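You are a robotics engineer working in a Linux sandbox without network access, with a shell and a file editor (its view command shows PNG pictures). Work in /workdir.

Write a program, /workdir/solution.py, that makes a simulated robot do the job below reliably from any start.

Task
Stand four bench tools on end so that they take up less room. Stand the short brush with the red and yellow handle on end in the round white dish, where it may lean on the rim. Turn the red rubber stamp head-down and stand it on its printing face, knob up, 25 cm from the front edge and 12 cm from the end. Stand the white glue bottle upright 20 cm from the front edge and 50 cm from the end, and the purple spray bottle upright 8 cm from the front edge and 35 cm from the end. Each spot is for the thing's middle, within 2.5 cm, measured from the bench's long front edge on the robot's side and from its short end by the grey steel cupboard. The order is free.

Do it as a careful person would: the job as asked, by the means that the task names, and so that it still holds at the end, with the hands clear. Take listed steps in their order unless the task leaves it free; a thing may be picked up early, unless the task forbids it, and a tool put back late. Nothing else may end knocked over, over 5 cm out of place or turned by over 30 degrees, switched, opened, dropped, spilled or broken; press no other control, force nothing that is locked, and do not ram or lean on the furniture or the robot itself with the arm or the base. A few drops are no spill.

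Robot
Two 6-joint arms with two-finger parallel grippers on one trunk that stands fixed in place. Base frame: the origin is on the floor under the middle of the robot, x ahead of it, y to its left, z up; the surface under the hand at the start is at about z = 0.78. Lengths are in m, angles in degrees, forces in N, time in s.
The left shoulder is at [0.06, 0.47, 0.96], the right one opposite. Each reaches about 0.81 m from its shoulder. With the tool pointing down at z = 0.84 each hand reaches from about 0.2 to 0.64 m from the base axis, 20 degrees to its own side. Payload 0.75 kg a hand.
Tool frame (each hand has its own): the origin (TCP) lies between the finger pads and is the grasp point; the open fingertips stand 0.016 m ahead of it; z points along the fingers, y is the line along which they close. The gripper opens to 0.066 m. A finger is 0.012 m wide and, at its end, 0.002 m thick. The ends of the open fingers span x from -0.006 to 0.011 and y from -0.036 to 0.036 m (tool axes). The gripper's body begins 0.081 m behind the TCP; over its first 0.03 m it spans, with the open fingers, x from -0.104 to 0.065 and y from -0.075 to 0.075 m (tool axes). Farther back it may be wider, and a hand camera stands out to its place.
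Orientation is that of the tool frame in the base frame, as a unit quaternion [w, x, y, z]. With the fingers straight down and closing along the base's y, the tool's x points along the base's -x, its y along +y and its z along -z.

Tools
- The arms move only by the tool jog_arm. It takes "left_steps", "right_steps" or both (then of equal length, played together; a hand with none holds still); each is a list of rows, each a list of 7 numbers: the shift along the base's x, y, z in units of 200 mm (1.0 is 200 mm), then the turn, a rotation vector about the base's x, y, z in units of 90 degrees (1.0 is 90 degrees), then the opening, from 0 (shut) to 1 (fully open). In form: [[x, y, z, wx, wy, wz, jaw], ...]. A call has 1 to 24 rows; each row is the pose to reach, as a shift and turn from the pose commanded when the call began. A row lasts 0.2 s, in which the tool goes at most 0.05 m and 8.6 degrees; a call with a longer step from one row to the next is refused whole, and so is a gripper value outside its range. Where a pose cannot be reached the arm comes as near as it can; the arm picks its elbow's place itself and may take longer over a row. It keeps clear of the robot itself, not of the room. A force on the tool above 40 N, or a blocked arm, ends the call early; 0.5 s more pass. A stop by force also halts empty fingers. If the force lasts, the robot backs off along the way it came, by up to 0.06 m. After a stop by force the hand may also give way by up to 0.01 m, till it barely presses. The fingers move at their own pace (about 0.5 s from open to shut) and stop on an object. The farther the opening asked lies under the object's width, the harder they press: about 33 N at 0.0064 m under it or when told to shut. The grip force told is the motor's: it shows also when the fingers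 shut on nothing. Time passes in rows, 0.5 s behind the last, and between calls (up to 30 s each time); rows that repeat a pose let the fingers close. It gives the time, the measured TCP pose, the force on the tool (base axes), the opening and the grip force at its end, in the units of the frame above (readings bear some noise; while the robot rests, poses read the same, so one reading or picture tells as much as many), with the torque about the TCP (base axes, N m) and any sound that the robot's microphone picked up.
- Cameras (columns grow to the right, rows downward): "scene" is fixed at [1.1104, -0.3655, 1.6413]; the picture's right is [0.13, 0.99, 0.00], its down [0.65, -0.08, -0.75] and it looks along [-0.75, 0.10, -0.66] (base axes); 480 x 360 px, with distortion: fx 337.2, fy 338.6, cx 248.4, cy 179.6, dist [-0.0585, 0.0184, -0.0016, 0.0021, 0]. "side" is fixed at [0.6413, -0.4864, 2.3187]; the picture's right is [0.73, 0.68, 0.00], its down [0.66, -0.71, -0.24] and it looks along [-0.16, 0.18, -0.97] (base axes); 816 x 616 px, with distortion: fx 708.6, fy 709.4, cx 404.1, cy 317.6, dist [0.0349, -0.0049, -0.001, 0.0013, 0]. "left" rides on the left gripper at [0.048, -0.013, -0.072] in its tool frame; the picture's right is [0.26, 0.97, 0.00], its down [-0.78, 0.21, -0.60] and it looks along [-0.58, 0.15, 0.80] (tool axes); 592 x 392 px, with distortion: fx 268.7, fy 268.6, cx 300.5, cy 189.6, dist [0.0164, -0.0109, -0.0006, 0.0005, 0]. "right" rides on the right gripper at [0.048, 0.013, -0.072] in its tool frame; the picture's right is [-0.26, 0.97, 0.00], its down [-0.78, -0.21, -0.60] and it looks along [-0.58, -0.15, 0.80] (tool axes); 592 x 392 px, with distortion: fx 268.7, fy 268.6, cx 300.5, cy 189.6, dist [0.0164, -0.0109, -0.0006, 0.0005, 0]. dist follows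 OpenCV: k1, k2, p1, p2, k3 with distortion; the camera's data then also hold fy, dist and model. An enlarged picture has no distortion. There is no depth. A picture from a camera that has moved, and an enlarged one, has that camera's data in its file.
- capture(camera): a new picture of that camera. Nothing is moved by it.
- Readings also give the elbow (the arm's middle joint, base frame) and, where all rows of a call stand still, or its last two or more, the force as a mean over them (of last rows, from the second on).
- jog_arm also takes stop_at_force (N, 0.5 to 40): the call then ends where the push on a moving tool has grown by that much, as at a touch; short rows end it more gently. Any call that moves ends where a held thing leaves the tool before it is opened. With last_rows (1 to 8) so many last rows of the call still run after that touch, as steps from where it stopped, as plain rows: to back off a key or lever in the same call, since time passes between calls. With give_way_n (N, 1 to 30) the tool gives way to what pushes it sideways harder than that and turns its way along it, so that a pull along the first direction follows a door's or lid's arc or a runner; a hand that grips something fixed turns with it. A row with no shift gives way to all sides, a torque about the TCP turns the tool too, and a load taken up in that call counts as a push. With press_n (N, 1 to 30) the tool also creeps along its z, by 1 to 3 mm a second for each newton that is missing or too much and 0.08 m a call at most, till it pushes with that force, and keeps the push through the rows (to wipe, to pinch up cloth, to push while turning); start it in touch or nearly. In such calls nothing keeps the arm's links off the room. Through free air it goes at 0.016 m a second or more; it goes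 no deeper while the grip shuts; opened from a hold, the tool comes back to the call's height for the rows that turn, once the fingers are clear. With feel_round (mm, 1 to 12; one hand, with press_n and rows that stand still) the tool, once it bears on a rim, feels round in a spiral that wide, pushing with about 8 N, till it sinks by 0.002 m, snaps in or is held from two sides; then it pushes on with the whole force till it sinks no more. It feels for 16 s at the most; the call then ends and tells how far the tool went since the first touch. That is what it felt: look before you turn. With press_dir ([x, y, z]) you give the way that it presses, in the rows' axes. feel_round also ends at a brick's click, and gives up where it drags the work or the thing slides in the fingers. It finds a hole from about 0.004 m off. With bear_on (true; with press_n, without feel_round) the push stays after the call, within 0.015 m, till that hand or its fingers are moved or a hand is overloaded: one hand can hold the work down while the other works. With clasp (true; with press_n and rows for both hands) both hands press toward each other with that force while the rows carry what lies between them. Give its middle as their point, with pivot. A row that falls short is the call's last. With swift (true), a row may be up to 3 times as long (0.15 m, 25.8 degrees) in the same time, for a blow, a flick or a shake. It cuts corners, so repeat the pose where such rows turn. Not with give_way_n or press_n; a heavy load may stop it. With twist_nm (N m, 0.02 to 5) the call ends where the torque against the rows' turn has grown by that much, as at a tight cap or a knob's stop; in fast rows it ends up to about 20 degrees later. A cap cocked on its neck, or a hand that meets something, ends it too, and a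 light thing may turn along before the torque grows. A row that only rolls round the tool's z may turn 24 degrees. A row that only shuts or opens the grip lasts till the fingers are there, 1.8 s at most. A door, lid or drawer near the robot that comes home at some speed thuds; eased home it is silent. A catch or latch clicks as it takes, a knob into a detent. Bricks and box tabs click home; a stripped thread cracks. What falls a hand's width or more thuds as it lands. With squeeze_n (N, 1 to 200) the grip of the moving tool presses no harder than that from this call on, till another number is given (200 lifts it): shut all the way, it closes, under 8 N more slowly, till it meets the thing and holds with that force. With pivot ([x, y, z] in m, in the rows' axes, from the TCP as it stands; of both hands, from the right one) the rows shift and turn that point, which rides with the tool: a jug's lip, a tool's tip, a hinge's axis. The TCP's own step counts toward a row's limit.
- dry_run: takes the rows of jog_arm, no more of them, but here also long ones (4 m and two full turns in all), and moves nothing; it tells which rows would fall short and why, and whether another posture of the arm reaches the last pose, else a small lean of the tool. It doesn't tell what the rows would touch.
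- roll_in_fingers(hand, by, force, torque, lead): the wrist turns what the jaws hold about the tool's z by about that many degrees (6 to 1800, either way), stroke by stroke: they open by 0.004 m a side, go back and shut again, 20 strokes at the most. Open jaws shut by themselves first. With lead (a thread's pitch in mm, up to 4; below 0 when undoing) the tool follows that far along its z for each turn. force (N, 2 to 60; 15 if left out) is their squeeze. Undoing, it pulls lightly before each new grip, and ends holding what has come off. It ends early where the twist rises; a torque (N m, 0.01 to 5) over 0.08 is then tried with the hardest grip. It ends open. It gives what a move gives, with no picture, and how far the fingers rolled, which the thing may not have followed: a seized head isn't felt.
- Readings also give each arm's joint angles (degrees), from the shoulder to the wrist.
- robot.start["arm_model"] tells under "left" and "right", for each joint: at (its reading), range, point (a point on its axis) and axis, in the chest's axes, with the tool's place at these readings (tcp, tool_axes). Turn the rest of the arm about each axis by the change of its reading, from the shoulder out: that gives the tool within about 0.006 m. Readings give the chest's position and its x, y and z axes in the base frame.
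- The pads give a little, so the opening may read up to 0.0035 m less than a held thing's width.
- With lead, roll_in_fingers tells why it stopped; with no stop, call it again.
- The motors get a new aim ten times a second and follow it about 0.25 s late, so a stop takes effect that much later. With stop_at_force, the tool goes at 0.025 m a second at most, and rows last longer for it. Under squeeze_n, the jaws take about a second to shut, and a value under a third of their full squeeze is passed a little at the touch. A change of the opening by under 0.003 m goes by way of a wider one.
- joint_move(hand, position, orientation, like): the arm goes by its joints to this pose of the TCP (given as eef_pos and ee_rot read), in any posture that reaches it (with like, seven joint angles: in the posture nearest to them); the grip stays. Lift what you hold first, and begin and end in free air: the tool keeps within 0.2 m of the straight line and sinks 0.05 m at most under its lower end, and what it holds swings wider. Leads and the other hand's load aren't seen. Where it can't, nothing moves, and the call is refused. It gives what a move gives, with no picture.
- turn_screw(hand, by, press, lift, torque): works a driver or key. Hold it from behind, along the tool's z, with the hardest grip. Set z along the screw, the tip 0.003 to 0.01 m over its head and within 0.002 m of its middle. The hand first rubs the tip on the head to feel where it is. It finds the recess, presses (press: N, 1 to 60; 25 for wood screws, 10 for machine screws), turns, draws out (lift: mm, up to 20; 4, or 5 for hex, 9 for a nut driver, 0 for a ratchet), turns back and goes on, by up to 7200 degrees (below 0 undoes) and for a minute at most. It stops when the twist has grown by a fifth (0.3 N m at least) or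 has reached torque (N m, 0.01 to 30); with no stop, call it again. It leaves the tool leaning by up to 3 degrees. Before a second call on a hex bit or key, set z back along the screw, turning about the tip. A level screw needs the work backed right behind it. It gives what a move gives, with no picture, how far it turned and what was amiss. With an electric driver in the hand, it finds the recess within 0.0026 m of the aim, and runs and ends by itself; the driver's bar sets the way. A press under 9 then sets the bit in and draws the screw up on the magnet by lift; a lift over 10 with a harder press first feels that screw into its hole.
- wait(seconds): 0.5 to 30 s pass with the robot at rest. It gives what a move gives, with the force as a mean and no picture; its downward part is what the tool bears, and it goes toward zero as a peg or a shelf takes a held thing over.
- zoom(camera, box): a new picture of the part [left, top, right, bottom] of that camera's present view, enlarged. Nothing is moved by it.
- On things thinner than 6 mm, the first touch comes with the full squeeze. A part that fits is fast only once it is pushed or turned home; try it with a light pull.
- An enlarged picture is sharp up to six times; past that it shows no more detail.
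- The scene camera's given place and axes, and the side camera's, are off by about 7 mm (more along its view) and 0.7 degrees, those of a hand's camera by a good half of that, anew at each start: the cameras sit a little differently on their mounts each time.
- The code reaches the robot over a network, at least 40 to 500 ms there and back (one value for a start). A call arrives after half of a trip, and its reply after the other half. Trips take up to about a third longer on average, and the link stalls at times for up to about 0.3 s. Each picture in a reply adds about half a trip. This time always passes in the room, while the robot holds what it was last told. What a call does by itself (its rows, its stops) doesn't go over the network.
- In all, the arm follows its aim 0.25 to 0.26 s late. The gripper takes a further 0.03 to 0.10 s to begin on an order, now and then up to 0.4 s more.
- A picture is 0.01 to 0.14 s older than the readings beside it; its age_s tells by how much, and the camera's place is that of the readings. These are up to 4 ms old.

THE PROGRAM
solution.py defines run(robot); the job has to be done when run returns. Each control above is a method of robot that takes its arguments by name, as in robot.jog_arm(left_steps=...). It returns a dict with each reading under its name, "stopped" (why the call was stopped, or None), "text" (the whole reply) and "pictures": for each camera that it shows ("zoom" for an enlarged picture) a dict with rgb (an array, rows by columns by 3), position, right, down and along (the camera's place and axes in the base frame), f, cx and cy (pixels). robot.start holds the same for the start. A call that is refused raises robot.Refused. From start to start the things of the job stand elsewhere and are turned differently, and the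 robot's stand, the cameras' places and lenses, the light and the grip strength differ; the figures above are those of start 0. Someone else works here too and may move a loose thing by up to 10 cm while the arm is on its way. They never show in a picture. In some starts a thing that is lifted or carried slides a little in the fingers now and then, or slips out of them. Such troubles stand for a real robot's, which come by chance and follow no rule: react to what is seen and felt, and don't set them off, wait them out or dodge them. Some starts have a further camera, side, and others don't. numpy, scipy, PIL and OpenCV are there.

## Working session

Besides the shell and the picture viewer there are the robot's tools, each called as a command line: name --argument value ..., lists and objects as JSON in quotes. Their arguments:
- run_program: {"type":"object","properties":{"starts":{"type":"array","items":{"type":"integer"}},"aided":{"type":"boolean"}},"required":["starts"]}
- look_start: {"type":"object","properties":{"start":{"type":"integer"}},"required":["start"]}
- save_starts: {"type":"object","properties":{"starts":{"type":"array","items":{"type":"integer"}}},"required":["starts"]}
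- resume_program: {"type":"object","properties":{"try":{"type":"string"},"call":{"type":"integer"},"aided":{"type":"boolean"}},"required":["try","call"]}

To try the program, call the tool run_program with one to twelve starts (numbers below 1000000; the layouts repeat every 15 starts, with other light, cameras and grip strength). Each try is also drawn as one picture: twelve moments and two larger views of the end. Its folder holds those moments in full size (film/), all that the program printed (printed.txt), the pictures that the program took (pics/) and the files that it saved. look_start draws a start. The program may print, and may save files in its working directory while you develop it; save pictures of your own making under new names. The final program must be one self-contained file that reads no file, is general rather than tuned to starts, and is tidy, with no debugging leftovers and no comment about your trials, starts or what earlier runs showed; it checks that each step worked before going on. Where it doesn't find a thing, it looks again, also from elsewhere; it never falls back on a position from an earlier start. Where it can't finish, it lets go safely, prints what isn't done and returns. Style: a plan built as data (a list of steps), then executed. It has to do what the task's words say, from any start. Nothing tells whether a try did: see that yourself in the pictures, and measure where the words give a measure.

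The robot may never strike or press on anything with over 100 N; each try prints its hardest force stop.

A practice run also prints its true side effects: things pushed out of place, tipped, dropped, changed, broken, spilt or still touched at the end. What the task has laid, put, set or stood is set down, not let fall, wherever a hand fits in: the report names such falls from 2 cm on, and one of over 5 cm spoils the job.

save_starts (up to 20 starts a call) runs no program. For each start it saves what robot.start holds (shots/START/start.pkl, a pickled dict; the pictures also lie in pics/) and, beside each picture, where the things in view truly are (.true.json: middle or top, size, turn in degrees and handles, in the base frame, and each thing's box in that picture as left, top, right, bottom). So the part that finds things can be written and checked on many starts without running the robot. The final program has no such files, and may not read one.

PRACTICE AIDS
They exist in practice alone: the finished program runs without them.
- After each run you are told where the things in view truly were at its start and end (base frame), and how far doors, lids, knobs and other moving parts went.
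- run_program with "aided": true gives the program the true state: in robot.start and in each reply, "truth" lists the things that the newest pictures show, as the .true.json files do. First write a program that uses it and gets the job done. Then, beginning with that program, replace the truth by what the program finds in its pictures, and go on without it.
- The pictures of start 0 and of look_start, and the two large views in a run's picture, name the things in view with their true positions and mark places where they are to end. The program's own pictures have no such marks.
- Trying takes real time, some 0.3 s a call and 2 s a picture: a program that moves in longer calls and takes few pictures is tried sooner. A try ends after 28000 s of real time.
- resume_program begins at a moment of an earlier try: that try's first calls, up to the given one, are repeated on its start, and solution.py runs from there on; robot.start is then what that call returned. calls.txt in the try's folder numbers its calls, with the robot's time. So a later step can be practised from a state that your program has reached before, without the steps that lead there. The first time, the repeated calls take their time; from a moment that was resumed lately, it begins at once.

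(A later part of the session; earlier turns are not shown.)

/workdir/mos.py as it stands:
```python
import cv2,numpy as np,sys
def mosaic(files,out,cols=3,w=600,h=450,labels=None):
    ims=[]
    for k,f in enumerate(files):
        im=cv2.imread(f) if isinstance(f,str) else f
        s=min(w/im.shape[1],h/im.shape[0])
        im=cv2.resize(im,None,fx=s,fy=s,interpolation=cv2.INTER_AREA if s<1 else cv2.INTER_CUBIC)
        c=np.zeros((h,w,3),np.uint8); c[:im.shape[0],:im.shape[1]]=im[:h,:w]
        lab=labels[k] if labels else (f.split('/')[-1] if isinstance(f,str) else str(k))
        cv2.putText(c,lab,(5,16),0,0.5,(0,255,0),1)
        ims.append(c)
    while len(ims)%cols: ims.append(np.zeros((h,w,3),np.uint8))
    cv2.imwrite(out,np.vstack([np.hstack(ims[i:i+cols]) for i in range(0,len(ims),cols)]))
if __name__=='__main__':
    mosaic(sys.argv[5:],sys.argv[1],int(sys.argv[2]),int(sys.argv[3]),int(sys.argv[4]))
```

```bash
cd /workdir; cat src/80_plan.py src/85_eyes.py src/50_calibrate.py
```

```text
# ----------------------------------------------------------------------------------- planning

# Balls (x, y, z, radius) that cover the hand, in the tool's axes; a finger's y counts from its pad.
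FINGER = MM * np.array([(3, 2, 11, 5), (2, 6, 0, 8), (0, 9, -15, 12), (0, 12, -35, 17),
                        (15, 17, -60, 18), (-15, 17, -60, 18)])
BODY = MM * np.array([(0, 55, -95, 30), (0, 20, -95, 30), (0, -20, -95, 30), (0, -55, -95, 30),
                      (-80, 0, -108, 33), (-45, 0, -110, 30), (52, 0, -82, 22),
                      (0, 0, -135, 45), (0, 0, -180, 40), (0, 0, -215, 40)])
HAND_BALLS = np.vstack([FINGER, FINGER * (1, -1, 1, 1), BODY])
PARTING = np.repeat([Y / 2, -Y / 2, 0 * Y], [len(FINGER), len(FINGER), len(BODY)], axis=0)
FOREARM_RADIUS = 0.04
HOVER = shift(-0.085 * Z)       # from a grip back to where the hand is clear of the thing
MARGIN = 0.025                  # the gap that is kept wherever it can be


def arm_gaps(space, arm, q, opening):
    """How far the balls of an arm are from obstacles, and from the bench top."""
    balls = HAND_BALLS[:, :3] + np.multiply.outer(opening, PARTING)
    tool, elbow = arm.tool(q), arm.links(q)[2][..., None, :3, 3]
    forearm = elbow + np.linspace(0.4, 0.85, 3)[:, None] * (placed(tool, -np.array([HAND])) - elbow)
    centres = np.concatenate([placed(tool, balls), forearm], -2)
    radii = np.r_[HAND_BALLS[:, 3], [FOREARM_RADIUS] * 3]
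    return space.gaps(centres) - radii, centres[..., 2] - radii - TOP


def crowding(gaps):
    return (np.maximum(MARGIN - gaps, 0) / 0.01) ** 2


def grip_costs(space, arm, poses, grips):
    """What speaks against each grip on a thing at each pose; infinite where it cannot be done."""
    tools = poses[:, None] @ np.array([grip.tool for grip in grips])
    costs = np.full(tools.shape[:2], np.inf)
    tips = tools[..., 2, 3] + 0.015 * tools[..., 2, 2] - 0.03 * abs(tools[..., 2, 1])
    chosen = tuple(np.argwhere((tips > TOP - 0.005) & (tools[..., 2, 2] < 0)).T)
    tools = tools[chosen]
    stages = np.stack([tools, tools @ shift(HOVER[:3, 3] / 2), tools @ HOVER, shift(0.05 * Z) @ tools], 1)
    q = arm.joints(stages)
    reached = (abs(q - q[:, :1]) < 50 * DEG).all((1, 2))
    chosen, q = tuple(index[reached] for index in chosen), q[reached]
    gaps, heights = arm_gaps(space, arm, q, np.array([grip.opening for grip in grips])[chosen[1], None])
    gaps = np.minimum(gaps.min((1, 2)), heights[..., 2 * len(FINGER):].min((1, 2)))
    slack = np.minimum(q - JOINT_LOW, JOINT_HIGH - q).min(1)
    costs[chosen] = np.where(gaps > 0.001, crowding(gaps) + (np.maximum(2 - slack / (7 * DEG), 0) ** 2).sum(1), np.inf)
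    return costs + [grip.cost / 2 for grip in grips]


def standing_costs(space, shape, poses):
    """What speaks against setting a thing down at each pose."""
    gaps = space.gaps(placed(poses, shape.corners[::2])).min(-1)
    return np.where(gaps > 0.002, crowding(gaps), np.inf)


@dataclass
class Transfer:
    arm: Arm
    grip: Grip
    targets: np.ndarray         # poses to set the thing down at, any one of them
    final: bool                 # or only a stage on its way
    cost: float


def turning(arm, grips, start, ends):
    """How far the joints have to turn to carry a thing from start to each end, in each grip."""
    tools = np.array([grip.tool for grip in grips])
    return np.nan_to_num(abs(arm.joints(ends[:, None] @ tools) - arm.joints(start @ tools)).max(-1)) / 2


def usable(costs, grips):
    """The grips that can be used at some pose, and the least that speaks against each."""
    least = costs.min(0)
    return [grip for grip, cost in zip(grips, least) if np.isfinite(cost)], least[np.isfinite(least)]


def stages_for(space, room, shape, pose):
    """Free poses on the bench to which the thing could be shifted and turned as it lies or stands."""
    spots = VOXELS[::6, ::6, 0].reshape(-1, 3).astype(float)
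    near = np.linalg.norm(spots - shape.centre(pose), axis=1) < 0.35
    spots = spots[near & (abs(spots[:, 1]) < 0.4) & (room.inward(spots) > 0.05) & (space.gaps(spots) > 0.05)] * (1, 1, 0)
    rest = shift(-shape.centre(pose) * (1, 1, 0)) @ shape.settled(pose)
    poses = (shift(spots)[:, None] @ turn(Z, np.arange(0, 360, 20) * DEG) @ rest).reshape(-1, 4, 4)
    return poses[standing_costs(space, shape, poses) < 0.5]


def plan_transfer(space, room, arms, shape, pose, goals, goal_costs):
    """The best way to bring a thing to one of the goals, or to a stage from which that can be done."""
    if np.isinf(goal_costs).all():
        raise Blocked("its place is taken")
    picks = {arm: usable(grip_costs(space, arm, pose[None], shape.grips), shape.grips) for arm in arms}
    picks = {arm: pick for arm, pick in picks.items() if pick[0]}
    if not picks:
        raise Blocked("no hand gets at it")

    def best(targets, further, final):
        options = []
        for arm, (grips, first) in picks.items():
            costs = (first + grip_costs(space, arm, targets, grips) + turning(arm, grips, pose, targets)
                     + further[:, None])
            target, grip = np.unravel_index(costs.argmin(), costs.shape)
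            options.append(Transfer(arm, grips[grip], targets if final else targets[[target]], final, costs.min()))
        return min(options, key=lambda option: option.cost)

    transfer = best(goals, goal_costs, True)
    stages = stages_for(space, room, shape, pose) if transfer.cost - goal_costs.min() > 9 else []
    if len(stages):
        onward = np.full(len(stages), np.inf)
        for arm in arms:
            grips, last = usable(grip_costs(space, arm, goals, shape.grips) + goal_costs[:, None], shape.grips)
            if grips:
                onward = np.minimum(onward, (grip_costs(space, arm, stages, grips) + last).min(1))
        way = np.linalg.norm(shape.centre(stages) - shape.centre(pose), axis=1)
        transfer = min(transfer, best(stages, onward + 4 + 5 * way, False), key=lambda option: option.cost)
    if np.isinf(transfer.cost):
        raise Blocked("no hand can stand it in its place")
    return transfer


RISES = np.array([0, 0.015, 0.03, 0.05, 0.075, 0.1, 0.14, 0.19])
DETOURS = np.array([(0, 0, 0), (0, 0, 0.04), (0, 0, 0.1), (0, 0, 0.2)]
                   + [turn(Z, k * 45 * DEG)[:3, 0] * reach for k in range(8) for reach in (0.05, 0.11)])


def plan_route(space, arm, goal, load=None):
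    """The legs (up, across, down) of a clear way to the goal's readings; load is points of a held thing."""
    def weigh(corners):
        """The costs of ways through these corners, and their tightest gaps."""
        shares = np.linspace(0, 1, 14)[:, None]
        q = np.concatenate([a[:, None] + shares * (b - a)[:, None] for a, b in zip(corners, corners[1:])], 1)
        gaps, heights = arm_gaps(space, arm, q, arm.width)
        gaps, tools, toll = np.minimum(gaps, heights).min(-1), arm.tool(q), 1
        if load is not None:
            points = placed(tools, load)
            height = points[..., 2].min(-1) - TOP
            gaps = np.minimum.reduce([gaps, space.gaps(points).min(-1), height + 0.005])
            toll = 1 + height / 0.04
        distance, angle = apart(tools[:, 1:].reshape(-1, 4, 4), tools[:, :-1].reshape(-1, 4, 4))
        steps = (distance + 0.08 * angle).reshape(len(q), -1)
        return ((toll + 6 * crowding(gaps))[:, 1:] * steps).sum(1), gaps.min(1)

    ends = []
    for q in (arm.q, goal):
        rises = np.vstack([q, arm.joints(shift(RISES[1:, None] * Z) @ arm.tool(q))])
        rises = rises[(abs(rises - q) < 60 * DEG).all(1)]
        ends.append((rises, *weigh([np.broadcast_to(q, rises.shape), rises])))
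    (ups, up_costs, up_gaps), (downs, down_costs, down_gaps) = ends
    middles = (ups[:, None] + downs) / 2
    vias = np.concatenate([arm.joints(shift(DETOURS) @ arm.tool(middles)[:, :, None]),
                           np.clip(middles - np.array([0, 20, 10, 0, 0, 0]) * DEG, JOINT_LOW, JOINT_HIGH)[:, :, None]], 2)
    up, down, via = np.nonzero((abs(vias - middles[:, :, None]) < 60 * DEG).all(-1))
    costs, gaps = weigh([ups[up], vias[up, down, via], downs[down]])
    gaps = np.minimum.reduce([gaps, up_gaps[up], down_gaps[down]])
    clear = gaps > min(up_gaps[0], down_gaps[0], 0.008) - 0.004
    if not clear.any():
        raise Trouble("there is no clear way")
    k = np.where(clear, costs + up_costs[up] + down_costs[down], np.inf).argmin()
    return [[ups[up[k]]]] * bool(up[k]) + [[vias[up[k], down[k], via[k]], downs[down[k]]]] + [[goal]] * bool(down[k])


# ------------------------------------------------------------------------------------ looking

# Readings at which a hand's camera looks over the bench, from well above all that stands on it.
LOOKOUTS = np.array([[80, 35, 40, -50, 105, -155], [80, -20, 115, -55, 90, -55], [15, 20, 75, 65, 105, 30],
                     [20, 30, 50, 50, 105, 100], [75, 30, 45, -25, 80, 155]]) * DEG
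TILES = [np.array([(x, y, z) for x in (0.18, 0.62) for y in band for z in (TOP, TOP + 0.1)])
         for band in ((-0.45, -0.1), (-0.17, 0.17), (0.1, 0.45))]


class Eyes:
    """Takes pictures whose cameras' poses are known exactly."""

    def __init__(self, robot, arms):
        self.robot, self.arms, self.marks = robot, arms, None
        self.swings = cycle(np.outer([0, 8, -8], np.eye(6)[0]) * DEG)     # no tour looks from where the last did
        pictures = robot.start["pictures"]
        self.fixed = [View(camera, pictures[camera]) for camera in ("scene", "side") if camera in pictures]

    def enlarge(self, whole, boxes):
        """Pictures of these sets of points from one fixed camera."""
        views = []
        for points in boxes:
            pixels = np.clip(whole.project(points)[0], 0, whole.size).astype(int)
            if np.ptp(pixels, axis=0).min() > 20:
                reply = self.robot.zoom(camera=whole.camera, box=pixels.min(0).tolist() + pixels.max(0).tolist())
                views.append(View(whole.camera, reply["pictures"]["zoom"]))
                views[-1].pose = whole.pose
        return views

    def zoom(self, points, margin):
        """Pictures of what is within a margin of these points, from the fixed cameras."""
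        around = (points[:, None] + margin * np.array([X, -X, Y, -Y])).reshape(-1, 3)
        return [view for whole in self.fixed for view in self.enlarge(whole, [around])]

    def capture(self, arm):
        view = View(arm.side, self.robot.capture(camera=arm.side)["pictures"][arm.side])
        arm.q = arm.readings(view)
        return view

    def glance(self, arm):
        """A picture from a hand; the specks in it also tell where the hand truly is."""
        view = self.capture(arm)
        view.pose, slope = arm.expect_camera(arm.q)
        match = match_specks(find_specks(view), self.marks, view.pose, 4 * slope @ arm.covariance @ slope.T, least=7)
        if match:
            arm.learn(arm.q, match)
        view.pose = arm.camera(arm.q)
        return view

    def tour(self):
        """Takes each arm from its parking pose through the lookouts, and yields it at each."""
        lookouts = LOOKOUTS + next(self.swings)
        for arm in self.arms:
            for q in lookouts:
                arm.glide([(arm.q + q) / 2 - np.array([0, 8, 8, 0, 0, 0]) * DEG, q])
                yield arm
            arm.glide([PARK])

    def survey(self):
        """Pictures of the whole workplace from all sides. The first survey also calibrates."""
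        tiles = [self.enlarge(whole, TILES) for whole in self.fixed]
        if self.marks is not None:
            return sum(tiles, []) + [self.glance(arm) for arm in self.tour()]
        stations = [Station(views) for views in tiles if views]
        stations += [Station([self.capture(arm)], arm, arm.q) for arm in self.tour()]
        stations, marks = calibrate(stations, self.arms)
        if any(sum(station.arm is arm for station in stations) < 2 for arm in self.arms):
            raise Trouble("the cameras cannot be matched to each other")
        poses = {station.views[0].camera: station.pose for station in stations}
        self.marks, self.fixed = marks, [whole for whole in self.fixed if whole.camera in poses]
        for whole in self.fixed:
            whole.pose = poses[whole.camera]
        return [view for station in stations for view in station.views]


# -------------------------------------------------------------------------------- calibration

CAMERA_SPREAD = np.r_[[0.007] * 3, [0.7 * DEG] * 3]     # how far a fixed camera's given pose is off


@dataclass
class Station:
    """The pictures that one camera took from one place."""
    views: list
    arm: Linkage = None
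    q: np.ndarray = None

    def __post_init__(self):
        self.given = self.pose = self.views[0].pose
        self.specks = find_specks(self.views[0])
        for view in self.views[1:]:
            self.specks = self.specks.joined(find_specks(view), self.given)


def link_up(stations):
    """Lays the specks of all stations on those of the first; returns the stations that fit."""
    marks, linked = stations[0].specks.marks(stations[0].pose), stations[:1]
    first_error = np.diag(np.r_[[0.012] * 3, [0.7 * DEG] * 3] ** 2)
    for station in stations[1:] * 2:
        if any(station is other for other in linked):
            continue
        guess, covariance = station.given, np.diag(CAMERA_SPREAD ** 2)
        if station.arm:
            guess, slope = station.arm.expect_camera(station.q)
            covariance = slope @ station.arm.covariance @ slope.T
        match = match_specks(station.specks, marks, guess, covariance + first_error, least=12)
        if match:
            station.pose = match.pose
            linked.append(station)
            marks = np.vstack([marks, np.delete(station.specks.marks(match.pose), match.specks, 0)])
    return linked


def calibrate(stations, arms):
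    """Finds the camera poses and arm errors with which all pictures show each speck in one place.

    Returns the stations that could be used, and the specks as landmarks.
    """
    stations = link_up(stations)
    shared = PLAY.start * len(arms)
    scale = np.concatenate([ERROR_SPREAD[:PLAY.start]] * len(arms)
                           + [ERROR_SPREAD[PLAY] if station.arm else CAMERA_SPREAD for station in stations])
    spread = np.concatenate([station.specks.spread / (station.pose[2, 3] - TOP) for station in stations])
    counts = [len(station.specks.signs) for station in stations]

    def cameras(x):
        errors = dict(zip(arms, np.split((x * scale)[:shared], len(arms))))
        return [station.arm.camera(station.q, np.r_[errors[station.arm], own]) if station.arm
                else nudged(station.given, own)
                for station, own in zip(stations, (x * scale)[shared:].reshape(-1, 6))]

    def sightings(poses):
        return np.vstack([station.specks.marks(pose) for station, pose in zip(stations, poses)])

    def scatter(x):
        """The landmarks, and how far each sighting is off."""
        poses = cameras(x)
        points, noise = sightings(poses), spread * np.repeat([pose[2, 3] - TOP for pose in poses], counts)
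        weight = trust / noise ** 2
        marks = np.stack([np.bincount(names, weight * p) / np.bincount(names, weight) for p in points.T], -1)
        return marks, (points - marks[names])[:, :2] / noise[:, None]

    x, poses = np.zeros(len(scale)), [station.pose for station in stations]
    for _ in range(2):
        names = fclusterdata(sightings(poses), 0.003, "distance", method="average") - 1
        trust = np.ones(len(names))
        for step in range(5):
            if step > 1:
                trust = 1 / (1 + (scatter(x)[1] ** 2).sum(1) / 2)
            slope = (jacobian(lambda at: scatter(at)[1], x) * np.sqrt(trust)[:, None, None]).reshape(-1, len(x))
            miss = (scatter(x)[1] * np.sqrt(trust)[:, None]).ravel()
            covariance = inverse(slope.T @ slope + np.eye(len(x)))
            x -= covariance @ (slope.T @ miss + x)
        poses = cameras(x)
    for station, pose in zip(stations, poses):
        station.pose = pose
        for view in station.views:
            view.pose = pose
    for arm, own in zip(arms, np.split(np.arange(shared), len(arms))):
        arm.errors[:PLAY.start] = (x * scale)[own]
        arm.covariance[:PLAY.start, :PLAY.start] = (covariance * np.outer(scale, scale))[np.ix_(own, own)]
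    return stations, scatter(x)[0][np.bincount(names) > 1]


def find_bench(views):
    """The frame in the bench's near corner: x runs from the front edge, -y from the short end."""
    rims = {0: [], 1: []}
    for view in views:
        plan = view.sample(view.rgb, FLOOR_PLAN)
        off = tints(cv2.GaussianBlur(plan, (0, 0), 1)) - view.tint
        top = (abs(off[..., 0]) < 0.16) & (abs(off[..., 1]) < 0.15) & (off[..., 2] > -0.65)
        beyond = (off[..., 2] < -0.65) & plan.any(-1)
        for axis, outward in ((0, -1), (1, 1)):
            step = np.logical_and.reduce([np.roll(beyond if k > 0 else top, -k * outward, axis)
                                          for k in (-12, -6, -3, 0, 1, 3, 6, 12)])
            points = FLOOR_PLAN[step]
            # Seen from outside, the bench's side would pass for its top.
            rims[axis].append(points[(points - view.pose[:3, 3])[:, axis] * outward > 0.02, :2])
    best = None
    for yaw in np.arange(-20, 20, 0.2) * DEG:
        votes, corner = 0, np.zeros(3)
        for axis, points in rims.items():
            across = np.vstack(points) @ turn(Z, yaw)[:2, axis]
            tally, levels = np.histogram(across, 2000, (-1, 1))
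            tally = ndimage.gaussian_filter1d(tally.astype(float), 1.5)
            votes, corner[axis] = votes + tally.max(), levels[tally.argmax()] + MM / 2
        if best is None or votes > best[0]:
            best = votes, turn(Z, yaw) @ shift(corner + TOP * Z)
    return best[1]
```

```bash
cd /workdir; cat dev/trace.py dev/rec.py dev/scen.py dev/summ.py dev/rows.py dev/pics.py dev/lib.py dev/moved.py; cat /tmp/sc.py
```

```text
# ---- development trace
import re as _re, traceback as _tb
np.set_printoptions(precision=3, suppress=True, linewidth=200)
_NAMES = {'brush': 'suede brush', 'stamp': 'pre-inked stamp', 'glue bottle': 'glue bottle', 'spray bottle': 'shoe cleaner spray', 'dish': 'dipping dish'}
_LOG = open('trace.txt', 'w'); _R = [None]; _EV = []
def _say(*a): print('#%d' % (len(_R[0].log) - 1), *a, file=_LOG, flush=True)
def _i(v, k=1e3): return str(np.rint(np.nan_to_num(np.asarray(v) * k)).astype(int).tolist()).replace(' ', '')
def _pose(shape, T):
    s = 'c%s tilt %.0f' % (_i(shape.centre(T)), np.degrees(np.arccos(np.clip(T[2, 2], -1, 1))))
    t = _R[0].truth.get(_NAMES[shape.name])
    if t and t.get('call', 0) >= len(_R[0].log) - 6: s += ' | err %s true tilt %s foot %.0f' % (_i(shape.centre(T) - t['centre']), t['tilt'], (t['foot_top_z'][0] - TOP) * 1e3)
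    return s
def _wrap(owner, name, after):
    inner = owner[name] if isinstance(owner, dict) else getattr(owner, name)
    def outer(*a, **k):
        try: r = inner(*a, **k)
        except Trouble as e: _say('!!', name, repr(e)); raise
        after(r, *a, **k); return r
    owner.__setitem__(name, outer) if isinstance(owner, dict) else setattr(owner, name, outer)
def _sg(s): return 'none' if s is None else 'e%d s%.2f b%.2f' % (s.edges, s.share, s.bare)
_LAST = []
def _fit(r, shape, guess, views, *a):
    _LAST.append(r); _EV.append((len(_R[0].log) - 1, shape.name, guess, r.pose, [(v.call, v.pose) for v in views], a))
_wrap(globals(), 'fit', _fit)
def _view(r, v, *a): v.call = len(_R[0].log) - 1
_wrap(View, '__init__', _view)
_wrap(Job, 'follow', lambda r, j, sh, v: _say('  follow', sh.name, _sg(r), _pose(sh, r.pose) if r else ''))
_wrap(Job, 'find', lambda r, j, sh, v, *a: _say('  find', sh.name, _sg(r), _pose(sh, r.pose) if r else ''))
_wrap(Job, 'look', lambda r, j, shs, *a, **k: _say('  look moved %.0f' % (r * 1e3)))
_inner_inhand = Job.look_in_hand
def _inhand(j, arm, sh):
    hold = arm.hold; _inner_inhand(j, arm, sh)
    d = inverse(hold) @ arm.hold; s = [x for x in _LAST if x.pose is j.things[sh]][0]
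    _say('  in hand', _sg(s), 'change', _i(d[:3, 3]), _i(Rotation.from_matrix(d[:3, :3]).as_rotvec(), 1 / DEG), _pose(sh, j.things[sh]), 'w%.1f' % (arm.width * 1e3))
Job.look_in_hand = _inhand
_wrap(globals(), 'plan_transfer', lambda r, sp, ro, ar, sh, *a: _say('PLAN', sh.name, r.arm.side, 'final' if r.final else 'stage', 'cost %.1f' % r.cost, 'at', _i(r.grip.tool[:3, 3]), 'tilt %.0f' % np.degrees(np.arccos(-r.grip.tool[2, 2]))))
_M = [None]
_wrap(globals(), 'match_specks', lambda r, sp, m, g, *a, **k: _M.__setitem__(0, 'no match of %d' % len(sp.signs) if r is None else 'match %d/%d %s %s' % (len(r.specks), len(sp.signs), _i(difference(r.pose, g)[:3]), _i(difference(r.pose, g)[3:], 10 / DEG))))
_wrap(Eyes, 'glance', lambda r, e, arm: _say('  glance', _M[0]))
_wrap(Job, 'travel', lambda r, j, arm, goal, *a: _say('  travel', arm.side, _i(goal, 1 / DEG), 'off', _i(difference(arm.pose, arm.tool(goal))[:3])))
_wrap(Job, 'grasp', lambda r, j, arm, sh, g: _say('  grasp w%.1f' % (arm.width * 1e3), 'off', _i((inverse(g.tool) @ arm.hold)[:3, 3])))
_wrap(Job, 'set_down', lambda r, j, arm, sh, t: _say('  set down off', _i(difference(j.things[sh], t)[:3]), _i(difference(j.things[sh], t)[3:], 1 / DEG)))
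def _lower(r, arm, d):
    rows = []
    for n, kw, rep in _R[0].log[::-1]:
        if n != 'jog_arm': break
        rows.append('%.1f/%.0f' % (rep[arm.side + '_eef_pos'][2] * 1e3 % 100, rep[arm.side + '_ft_force'][2]))
        if len(kw[arm.side + '_steps']) != 2: break
    _say('  lower', r, ' '.join(rows[::-1]), 'tip %.1f' % (((arm.pose @ shift(0.015 * Z))[2, 3] - TOP) * 1e3))
_wrap(Arm, 'lower', _lower)
def _send(r, arm, *a, **k):
    odd = [l for l in _R[0].log[-1][2]['text'].split('\n') if l and not _re.match(r'(t:|left|right|chest|truth)', l)]
    if odd: _say('  TEXT', odd)
_wrap(Arm, 'send', _send)
_wrap(Job, 'disturbed', lambda r, j, *a: _say('!! moved' if r else 'review', 'bare', ' '.join('%.2f' % x.bare for x in _LAST[-5:])))
_wrap(Job, 'put_back', lambda r, j, *a: _say('GAVE UP'))
_wrap(Job, 'perform', lambda r, j, st: (j.shave or type(st) is MoveAside) and _say('!! NOTE shave', j.shave, type(st).__name__))
_wrap(Room, 'disturbed', lambda r, *a: r and _say('!! disturbed'))
_run = run
def run(robot):
    _R[0] = _Recorder(robot)
    try: _run(_R[0])
    except Exception: _say(_tb.format_exc()); raise
    finally: _R[0].save(fits=_EV)


# ---- development recorder
import pickle as _pickle, time as _time
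class _Recorder:
    def __init__(self, robot):
        self.robot, self.Refused, self.start = robot, robot.Refused, robot.start
        self.log = [('start', {}, self._slim(robot.start))]
        self.truth = {t['name']: t for t in robot.start.get('truth', []) or []}
    def _slim(self, r):
        r = dict(r); r['pictures'] = {c: {k: v for k, v in p.items() if k != 'rgb'} for c, p in r.get('pictures', {}).items()}
        return r
    def __getattr__(self, name):
        def call(**kw):
            try: r = getattr(self.robot, name)(**kw)
            except self.Refused as e:
                self.log.append((name, kw, {'refused': str(e)})); raise
            self.log.append((name, kw, self._slim(r)))
            for t in r.get('truth', []) or []: self.truth[t['name']] = dict(t, call=len(self.log) - 1)
            return r
        return call
    def save(self, **extra):
        _pickle.dump(dict(log=self.log, **extra), open('rec.pkl', 'wb'))

# ---- development scenarios, chosen by the start's number
import os as _os
_START = int(_os.getcwd().rsplit('start', 1)[-1]); _SCEN = _SCENARIOS.get(_START, '')
def _once(cls, thing, tilt):
    inner, state = cls.goals, {'left': True}
    def goals(self, job, space):
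        poses, costs = inner(self, job, space)
        if self.thing is thing and state['left']:
            poses = poses @ tilt; state['job'] = job
        return poses, costs
    cls.goals = goals
    down = Job.set_down
    def set_down(self, arm, shape, target):
        down(self, arm, shape, target)
        if shape is thing: state['left'] = False
    Job.set_down = set_down
if 'brush' in _SCEN: _once(StandIn, BRUSH, turn(X, -25 * DEG))
if 'glue' in _SCEN: _once(StandAt, GLUE, shift((0, 0, 0.006)) @ turn(X, 22 * DEG))
if 'spray' in _SCEN: _once(StandAt, SPRAY, shift((-0.0, 0, 0.007)) @ turn(X, 24 * DEG))
if 'shift' in _SCEN:
    _approach, _shifted = Job.approach, set()
    def _shift_approach(self, step):
        sh = step.thing
        if sh not in _shifted:
            _shifted.add(sh); space = self.space(sh)
            poses = shift(np.array([turn(Z, k * 0.5)[:3, 0] * 0.08 for k in range(13)])) @ self.things[sh]
            poses = poses[self.room.inward(sh.centre(poses)) > 0.04]
            self.things[sh] = poses[standing_costs(space, sh, poses).argmin()]; _say('!! NOTE belief shifted', sh.name)
        return _approach(self, step)
    Job.approach = _shift_approach
if 'noside' in _SCEN:
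    _eyes = Eyes.__init__
    def _blind(self, *a):
        _eyes(self, *a); self.fixed = self.fixed[:1]
    Eyes.__init__ = _blind
if 'only' in _SCEN: PLAN[:] = [st for st in PLAN if st.thing.name.split()[0] in _SCEN]
"""python3 dev/summ.py RUN... : the notable lines of the traces, and what moved by itself"""
import sys,glob,re,pickle,numpy as np
for pat in sys.argv[1:]:
  for run in sorted(glob.glob(f'/workdir/runs/{pat}*')):
    L=open(run+'/trace.txt').read().split('\n'); out=[]
    for l in L:
        m=re.search(r'look moved (\d+)',l); h=re.search(r'change \[(.*?)\] \[(.*?)\]',l); s=re.search(r'follow.* s([\d.]+) b([\d.]+)',l); o=re.search(r'set down off \[(.*?)\] \[(.*?)\]',l)
        if 'PLAN' in l: out.append('\n  '+re.sub(r'PLAN (\w{4})\w*( bottle)? (\w)\w+ (\w)\w+ cost',r'\1 \3\4',l))
        elif ('!!' in l or 'GAVE' in l or 'TEXT' in l or 'Error' in l or 'lower False' in l or ('find' in l and out) or (m and int(m[1])>9) or (s and float(s[1])-2*float(s[2])<0.45)
              or (h and (max(abs(np.array(eval(h[1]))))>5 or max(abs(np.array(eval(h[2]))))>6)) or (o and (max(abs(np.array(eval(o[1]))))>7 or max(abs(np.array(eval(o[2]))))>4))): out.append('\n      '+re.sub(r'\s+',' ',l)[:170])
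    print(run.split('/')[-1],L[-2].split()[0] if len(L)>1 else '',''.join(out))
import pickle,sys
d=pickle.load(open(f'/workdir/runs/{sys.argv[1]}/rec.pkl','rb')); s=sys.argv[2]; name=sys.argv[5] if len(sys.argv)>5 else None
for i in range(int(sys.argv[3]),min(int(sys.argv[4])+1,len(d['log']))):
    n,kw,r=d['log'][i]
    if n=='jog_arm' and s+'_steps' in kw: print(i,len(kw[s+'_steps']),r['t'],r[s+'_eef_pos'],r[s+'_ft_force'],r[s+'_grip_width'],r[s+'_finger_force'],r['stopped'] or '')
    elif name:
        for t in r.get('truth') or []:
            if name in t['name'] and 'tilt' in t: print(i,n,kw.get('camera'),t['centre'],t['yaw'],t['tilt'],t['foot_top_z']); break
"""python3 dev/pics.py RUN cols w h call... -> v/a.png ; RUN:call also allowed"""
import sys,glob,pickle
from mos import mosaic
def files(run):
    f=sorted(glob.glob(f'/workdir/runs/{run}/pics/*.png'),key=lambda f:int(f.split('/')[-1].split('_')[0]))
    d=pickle.load(open(f'/workdir/runs/{run}/rec.pkl','rb')); calls=[i for i,(n,kw,r) in enumerate(d['log']) if n in('zoom','capture')]
    return dict(zip(calls,[x for x in f if '/000_' not in x]))
if __name__=='__main__':
    ims=[]; labs=[]; C={}
    for a in sys.argv[5:]:
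        run,c=a.split(':') if ':' in a else (sys.argv[1],a)
        m=C.setdefault(run,files(run)); k=min(k for k in m if k>=int(c)); ims.append(m[k]); labs.append(f'{run[4:]} #{k}')
    mosaic(ims,'/workdir/v/a.png',*map(int,sys.argv[2:5]),labs)
"""loads the program's parts as one module namespace"""
import glob,sys,types,pickle,json,numpy as np,cv2
sys.path.insert(0,'/workdir')
np.set_printoptions(precision=3,suppress=True,linewidth=170)
def source(upto='99'): return ''.join(open(f).read() for f in sorted(glob.glob('/workdir/src/[0-9]*.py')) if f.split('/')[-1][:2]<=upto)
def program(upto='99'):
    m=types.ModuleType('prog'); sys.modules['prog']=m
    for f in sorted(glob.glob('/workdir/src/[0-9]*.py')):
        if f.split('/')[-1][:2]<=upto: exec(compile(open(f).read(),f,'exec'),m.__dict__)
    return m
def record(run):
    d=pickle.load(open(f'/workdir/runs/{run}/rec.pkl','rb'))
    files=[f for f in sorted(glob.glob(f'/workdir/runs/{run}/pics/*.png'),key=lambda f:int(f.split('/')[-1].split('_')[0])) if '/000_' not in f]
    for i,(name,kw,r) in enumerate(d['log']):
        for c,p in r.get('pictures',{}).items():
            f=files.pop(0) if i else f'/workdir/runs/{run}/pics/000_{c}.png'; assert f.endswith(c+'.png'),(f,c)
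            p['rgb']=cv2.imread(f)[:,:,::-1].copy()
    return d
class Still:
    def __init__(s,start): s.start=start
def truths(d):
    T={}
    for n,kw,r in d['log']:
        for t in r.get('truth') or []: T.setdefault(t['name'],t)
    return T
def survey(P,run,side=True):
    d=record(run); rob=Still(d['log'][0][2]); arms={s:P.Arm(rob,s) for s in ('left','right')}
    fixed={}; st=[]
    for n,kw,r in d['log']:
        if n=='zoom' and len(st)==0 and (side or kw['camera']!='side'): fixed.setdefault(kw['camera'],[]).append(P.View(kw['camera'],r['pictures']['zoom']))
        if n=='capture' and kw['camera'] in arms and len(st)<10:
            a=arms[kw['camera']]; v=P.View(a.side,r['pictures'][a.side]); st.append(P.Station([v],a,a.readings(v)))
    return d,arms,[P.Station(v) for v in fixed.values()]+st
RUNS=[f.split('/')[-1] for f in sorted(glob.glob('/workdir/runs/009_*')+glob.glob('/workdir/runs/010_*'))]
def calibrated(P,run,side=True):
    d=record(run); c=pickle.load(open(f'/tmp/cal/{run}_{int(side)}.pkl','rb')); views=[]; cams=[]; n=0
    for name,kw,r in d['log']:
        if name=='zoom' and (side or kw['camera']!='side'):
            v=P.View(kw['camera'],r['pictures']['zoom'])
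            if kw['camera'] not in cams: cams.append(kw['camera'])
            v.pose=c['poses'][cams.index(kw['camera'])]; views.append(v)
        if name=='capture':
            v=P.View(kw['camera'],r['pictures'][kw['camera']]); v.pose=c['poses'][len(cams)+n]; n+=1; views.append(v)
    return d,c,views
NAMES={'brush':'suede brush','stamp':'pre-inked stamp','glue bottle':'glue bottle','spray bottle':'shoe cleaner spray','dish':'dipping dish'}
def overlay(P,shape,pose,v,half=None,size=300,labels=False):
    c,z=v.project(shape.centre(pose)[None]); c=c[0]
    if z[0]<0.03 or (c<0).any() or (c>v.size).any(): return None
    h=(half or shape.height*0.6+0.02)*v.focal[0]/z[0]; s=size/(2*h)
    M=np.array([[s,0,size/2-s*c[0]],[0,s,size/2-s*c[1]]])
    src=v.rgb[:,:,::-1].copy()
    if labels:
        lut=np.zeros((256,3),np.uint8)
        for k,col in {1:(120,150,200),2:(0,0,255),4:(0,255,255),8:(0,140,255),16:(200,0,140),32:(255,255,255),64:(40,40,40),128:(0,120,0)}.items(): lut[k]=col
        src=lut[v.colours]
    im=cv2.warpAffine(src,M,(size,size),flags=cv2.INTER_CUBIC)
    pts,ac,gap=P.find_edges(shape,pose,v,0.004)
    if len(pts):
        px=v.project(P.placed(pose,pts))[0]@M[:,:2].T+M[:,2]
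        for p,g in zip(px,gap): cv2.circle(im,tuple(map(int,np.rint(p))),1,(0,255,0) if abs(g)<0.002 else (255,255,0) if np.isfinite(g) else (255,0,0),-1)
    return im
def views_of(P,d,entry):
    out=[]
    for call,pose in entry:
        n,kw,r=d['log'][call]; v=P.View(kw['camera'],next(iter(r['pictures'].values()))); v.pose=pose; out.append(v)
    return out
def scene(P,run,side=True):
    """survey views, things and bench of a traced run"""
    d=record(run); views=[v for v in views_of(P,d,d['fits'][0][4]) if side or v.camera!='side']; c0=d['fits'][0][0]; things={}
    for sh in (P.BRUSH,P.STAMP,P.GLUE,P.SPRAY,P.DISH):
        f=[x for x in d['fits'] if x[0]==c0 and x[1]==sh.name and len(x[4])>5]; T=truths(d)[NAMES[sh.name]]['centre']
        things[sh]=min((x[3] for x in f[:2]),key=lambda p:np.linalg.norm(sh.centre(p)-T))
    return d,views,things,P.find_bench(views)
def heightmap(P,R,things,occ=None):
    occ=R.clutter() if occ is None else occ
    h=(occ*np.arange(1,occ.shape[2]+1)).max(2)*5
    im=cv2.applyColorMap(np.uint8(h/235*255),cv2.COLORMAP_TURBO); im[h==0]=0
    for sh,p in things.items(): im[P.filled(sh,p).any(2)]=(150,150,150)
    im[(R.inward(P.VOXELS[:,:,0])<0)&(h==0)]=50
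    im=cv2.resize(im,None,fx=4,fy=4,interpolation=0)
    for i in range(3,h.shape[0],6):
        for j in range(3,h.shape[1],8):
            if 0<h[i,j]<230: cv2.putText(im,str(h[i,j]),(j*4-8,i*4+4),0,0.33,(255,255,255))
    return im[140:520,140:800]
"""things whose true place changed while no hand held them"""
import sys,glob,pickle,numpy as np
for pat in sys.argv[1:]:
  for run in sorted(glob.glob(f'/workdir/runs/{pat}*')):
    try: d=pickle.load(open(run+'/rec.pkl','rb'))
    except Exception: continue
    last={}; shut=-1
    for i,(n,kw,r) in enumerate(d['log']):
        if n=='jog_arm' and next(iter(kw.values()))[-1][-1]==0: shut=i
        for t in r.get('truth') or []:
            if 'centre' not in t or 'trigger' in t['name']: continue
            k=t['name']
            if 'strap' in k: continue
            if k in last and np.linalg.norm(np.subtract(t['centre'],last[k][1]))>0.006:
                job=k in('suede brush','pre-inked stamp','glue bottle','shoe cleaner spray')
                if not job or shut<last[k][0]-1: print(run.split('/')[-1],k,'calls',last[k][0],i,last[k][1],t['centre'])
            last[k]=(i,t['centre'])

_SCENARIOS = {15: 'brush noside', 16: 'glue shift', 17: 'spray', 42: 'noside'}
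```

```bash
cd /workdir; sed -i 's/(t:|left|right|chest|truth)/(t:|left|right|chest|truth|stops so far)/' dev/trace.py
awk '{n=substr($1,2)+0} n>=72 && n<=150' runs/016_start17/trace.txt | grep -v "stops so far" | cut -c1-200; python3 dev/rows.py 016_start17 left 84 96 brush;  python3 dev/rows.py 016_start17 right 84 96 brush
```

```text
#73   travel right [43,34,82,75,44,81] off [-2,0,-2]
#74   glance match 28/34 [1,1,0] [-1,0,0]
#76   in hand e163 s0.84 b0.01 change [0,0,0] [0,0,-2] c[403,38,905] tilt 13 | err [2,2,-1] true tilt 75 foot 59 w26.1
#77   glance match 29/33 [0,0,0] [0,0,0]
#79   follow dish e58 s0.64 b0.00 c[405,8,803] tilt 0 | err [2,1,0] true tilt 0 foot 0
#79   look moved 4
#88   lower True 95.2/5 90.8/4 88.9/5 85.7/5 85.5/5 85.5/7 85.8/8 86.0/-1 tip 95.6
#88   set down off [0,4,0] [1,0,-1]
#91   glance match 48/66 [0,0,0] [0,-1,-1]
#93   follow brush none 
#95   follow brush none 
#95   find brush e195 s0.78 b0.01 c[406,50,811] tilt 42 | err [2,18,-20] true tilt 31 foot 8
#95   look moved 42
#97 review bare 0.01 0.01 0.01 0.05 0.04
#97 PLAN brush left final cost 3.5 at [0,-12,103] tilt 45
#99   travel right [-20,-30,90,0,100,0] off [-4,3,1]
#102   travel left [50,41,51,0,89,135] off [3,1,-2]
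#104 review bare 0.04 0.01 0.01 0.05 0.03
#105   glance match 31/44 [-1,-1,0] [1,-1,0]
#107   follow brush e196 s0.72 b0.00 c[406,47,813] tilt 46 | err [2,15,-18] true tilt 31 foot 8
#107   look moved 8
#109   glance match 26/40 [0,0,0] [0,0,0]
#111   follow brush e191 s0.68 b0.00 c[406,45,815] tilt 49 | err [2,13,-16] true tilt 31 foot 8
#111   look moved 7
#113   grasp w25.8 off [-1,0,0]
#116   glance match 20/30 [0,0,0] [0,0,0]
#118   in hand e214 s0.85 b0.00 change [-1,-1,1] [0,-10,1] c[407,37,844] tilt 60 | err [2,7,-10] true tilt 31 foot 31 w25.9
#123   travel left [77,46,66,-67,83,108] off [1,1,-2]
#124   glance match 11/15 [0,1,-1] [1,0,0]
#126   in hand e140 s0.57 b0.03 change [-3,0,1] [-1,-5,-1] c[375,2,900] tilt 8 | err [7,3,-1] true tilt 104 foot 54 w25.9
#127   glance match 10/14 [1,0,0] [-1,0,0]
#129   follow dish e67 s0.71 b0.01 c[405,10,803] tilt 0 | err [2,3,0] true tilt 0 foot 0
#129   look moved 2
#139   lower True 93.7/4 89.8/4 87.0/4 85.3/5 82.8/5 81.9/7 81.6/10 81.9/1 tip 101.6
#139   set down off [2,-2,0] [0,-1,-1]
#142   glance no match of 2
#144   follow brush none 
#146   follow brush none 
#146   find brush e198 s0.81 b0.01 c[380,-5,821] tilt 64 | err [2,2,-2] true tilt 155 foot 6
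#146   look moved 49
#148 review bare 0.00 0.01 0.01 0.05 0.04
#148 PLAN brush left final cost 2.0 at [0,-14,114] tilt 65
84 jog_arm None [0.402, 0.036, 0.854] -88.0 71 [0.788, 0.92]
85 jog_arm None [0.403, 0.037, 0.854] -88.0 71 [0.788, 0.92]
86 jog_arm None [0.403, 0.037, 0.854] -89.0 72 [0.788, 0.92]
87 jog_arm None [0.404, 0.038, 0.854] -89.0 72 [0.788, 0.92]
88 jog_arm None [0.404, 0.039, 0.854] -89.0 72 [0.788, 0.92]
89 jog_arm None [0.404, 0.032, 0.831] -93.0 31 [0.788, 0.874]
90 jog_arm None [0.404, 0.032, 0.831] -93.0 31 [0.788, 0.874]
91 capture right [0.404, 0.032, 0.831] -93.0 31 [0.788, 0.874]
92 zoom scene [0.404, 0.032, 0.831] -93.0 31 [0.788, 0.874]
93 zoom side [0.404, 0.032, 0.831] -93.0 31 [0.788, 0.874]
94 zoom scene [0.404, 0.032, 0.831] -93.0 31 [0.788, 0.874]
95 zoom side [0.404, 0.032, 0.831] -93.0 31 [0.788, 0.874]
96 zoom scene [0.404, 0.032, 0.831] -93.0 31 [0.788, 0.874]
84 2 174.1 [0.4022, 0.0372, 0.8857] [-1.6, -3.2, 5.0] 0.0254 33.1 
85 2 175.1 [0.4024, 0.0376, 0.8855] [-2.8, -3.6, 5.3] 0.0254 33.3 
86 2 176.1 [0.403, 0.0382, 0.8855] [-2.2, -4.7, 7.4] 0.0254 32.9 
87 2 177.0 [0.4035, 0.0389, 0.8858] [0.4, -1.6, 8.5] 0.0254 32.5 
88 2 178.0 [0.4036, 0.0392, 0.886] [0.2, -1.5, -1.3] 0.0254 32.9 
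89 3 179.4 [0.4036, 0.0393, 0.8862] [-0.6, 0.1, -1.5] 0.0487 0.1 
90 12 182.3 [0.4027, -0.035, 0.9245] [12.7, 10.9, -6.6] 0.0487 0.0 
91 capture right [0.404, 0.032, 0.831] -93.0 31 [0.788, 0.874]
92 zoom scene [0.404, 0.032, 0.831] -93.0 31 [0.788, 0.874]
93 zoom side [0.404, 0.032, 0.831] -93.0 31 [0.788, 0.874]
94 zoom scene [0.404, 0.032, 0.831] -93.0 31 [0.788, 0.874]
95 zoom side [0.404, 0.032, 0.831] -93.0 31 [0.788, 0.874]
96 zoom scene [0.404, 0.032, 0.831] -93.0 31 [0.788, 0.874]
```

```bash
cd /workdir; awk '{n=substr($1,2)+0} n>=70 && n<=96' runs/016_start41/trace.txt | grep -v "stops so far" | cut -c1-200; python3 dev/pics.py 016_start17 4 380 300 78 79 80 93 94 95 016_start41:76 016_start41:77 016_start41:78 016_start41:91 016_start41:92 016_start41:93
```

```text
#72   travel left [62,42,70,-66,67,102] off [0,-1,-1]
#73   glance match 9/17 [0,0,-1] [2,1,0]
#75   in hand e164 s0.75 b0.03 change [-1,1,2] [-1,1,0] c[476,49,905] tilt 12 | err [-1,0,1] true tilt 78 foot 58 w25.6
#76   glance match 12/17 [1,1,-2] [2,0,1]
#78   follow dish e87 s0.93 b0.01 c[451,44,803] tilt 0 | err [-2,1,0] true tilt 0 foot 0
#78   look moved 1
#86   lower True 85.5/3 83.5/4 83.3/6 83.1/6 83.1/8 85.8/-1 tip 102.1
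#86   set down off [2,0,0] [0,-1,0]
#89   glance match 13/18 [-1,0,0] [-1,0,0]
#91   follow brush none 
#93   follow brush none 
#93   find brush e201 s0.89 b0.00 c[474,46,827] tilt 58 | err [-2,0,-3] true tilt 30 foot 8
#93   look moved 44
#95 review bare 0.01 0.01 0.00 0.04 0.04
#95 PLAN brush left final cost 1.6 at [0,5,111] tilt 85
```

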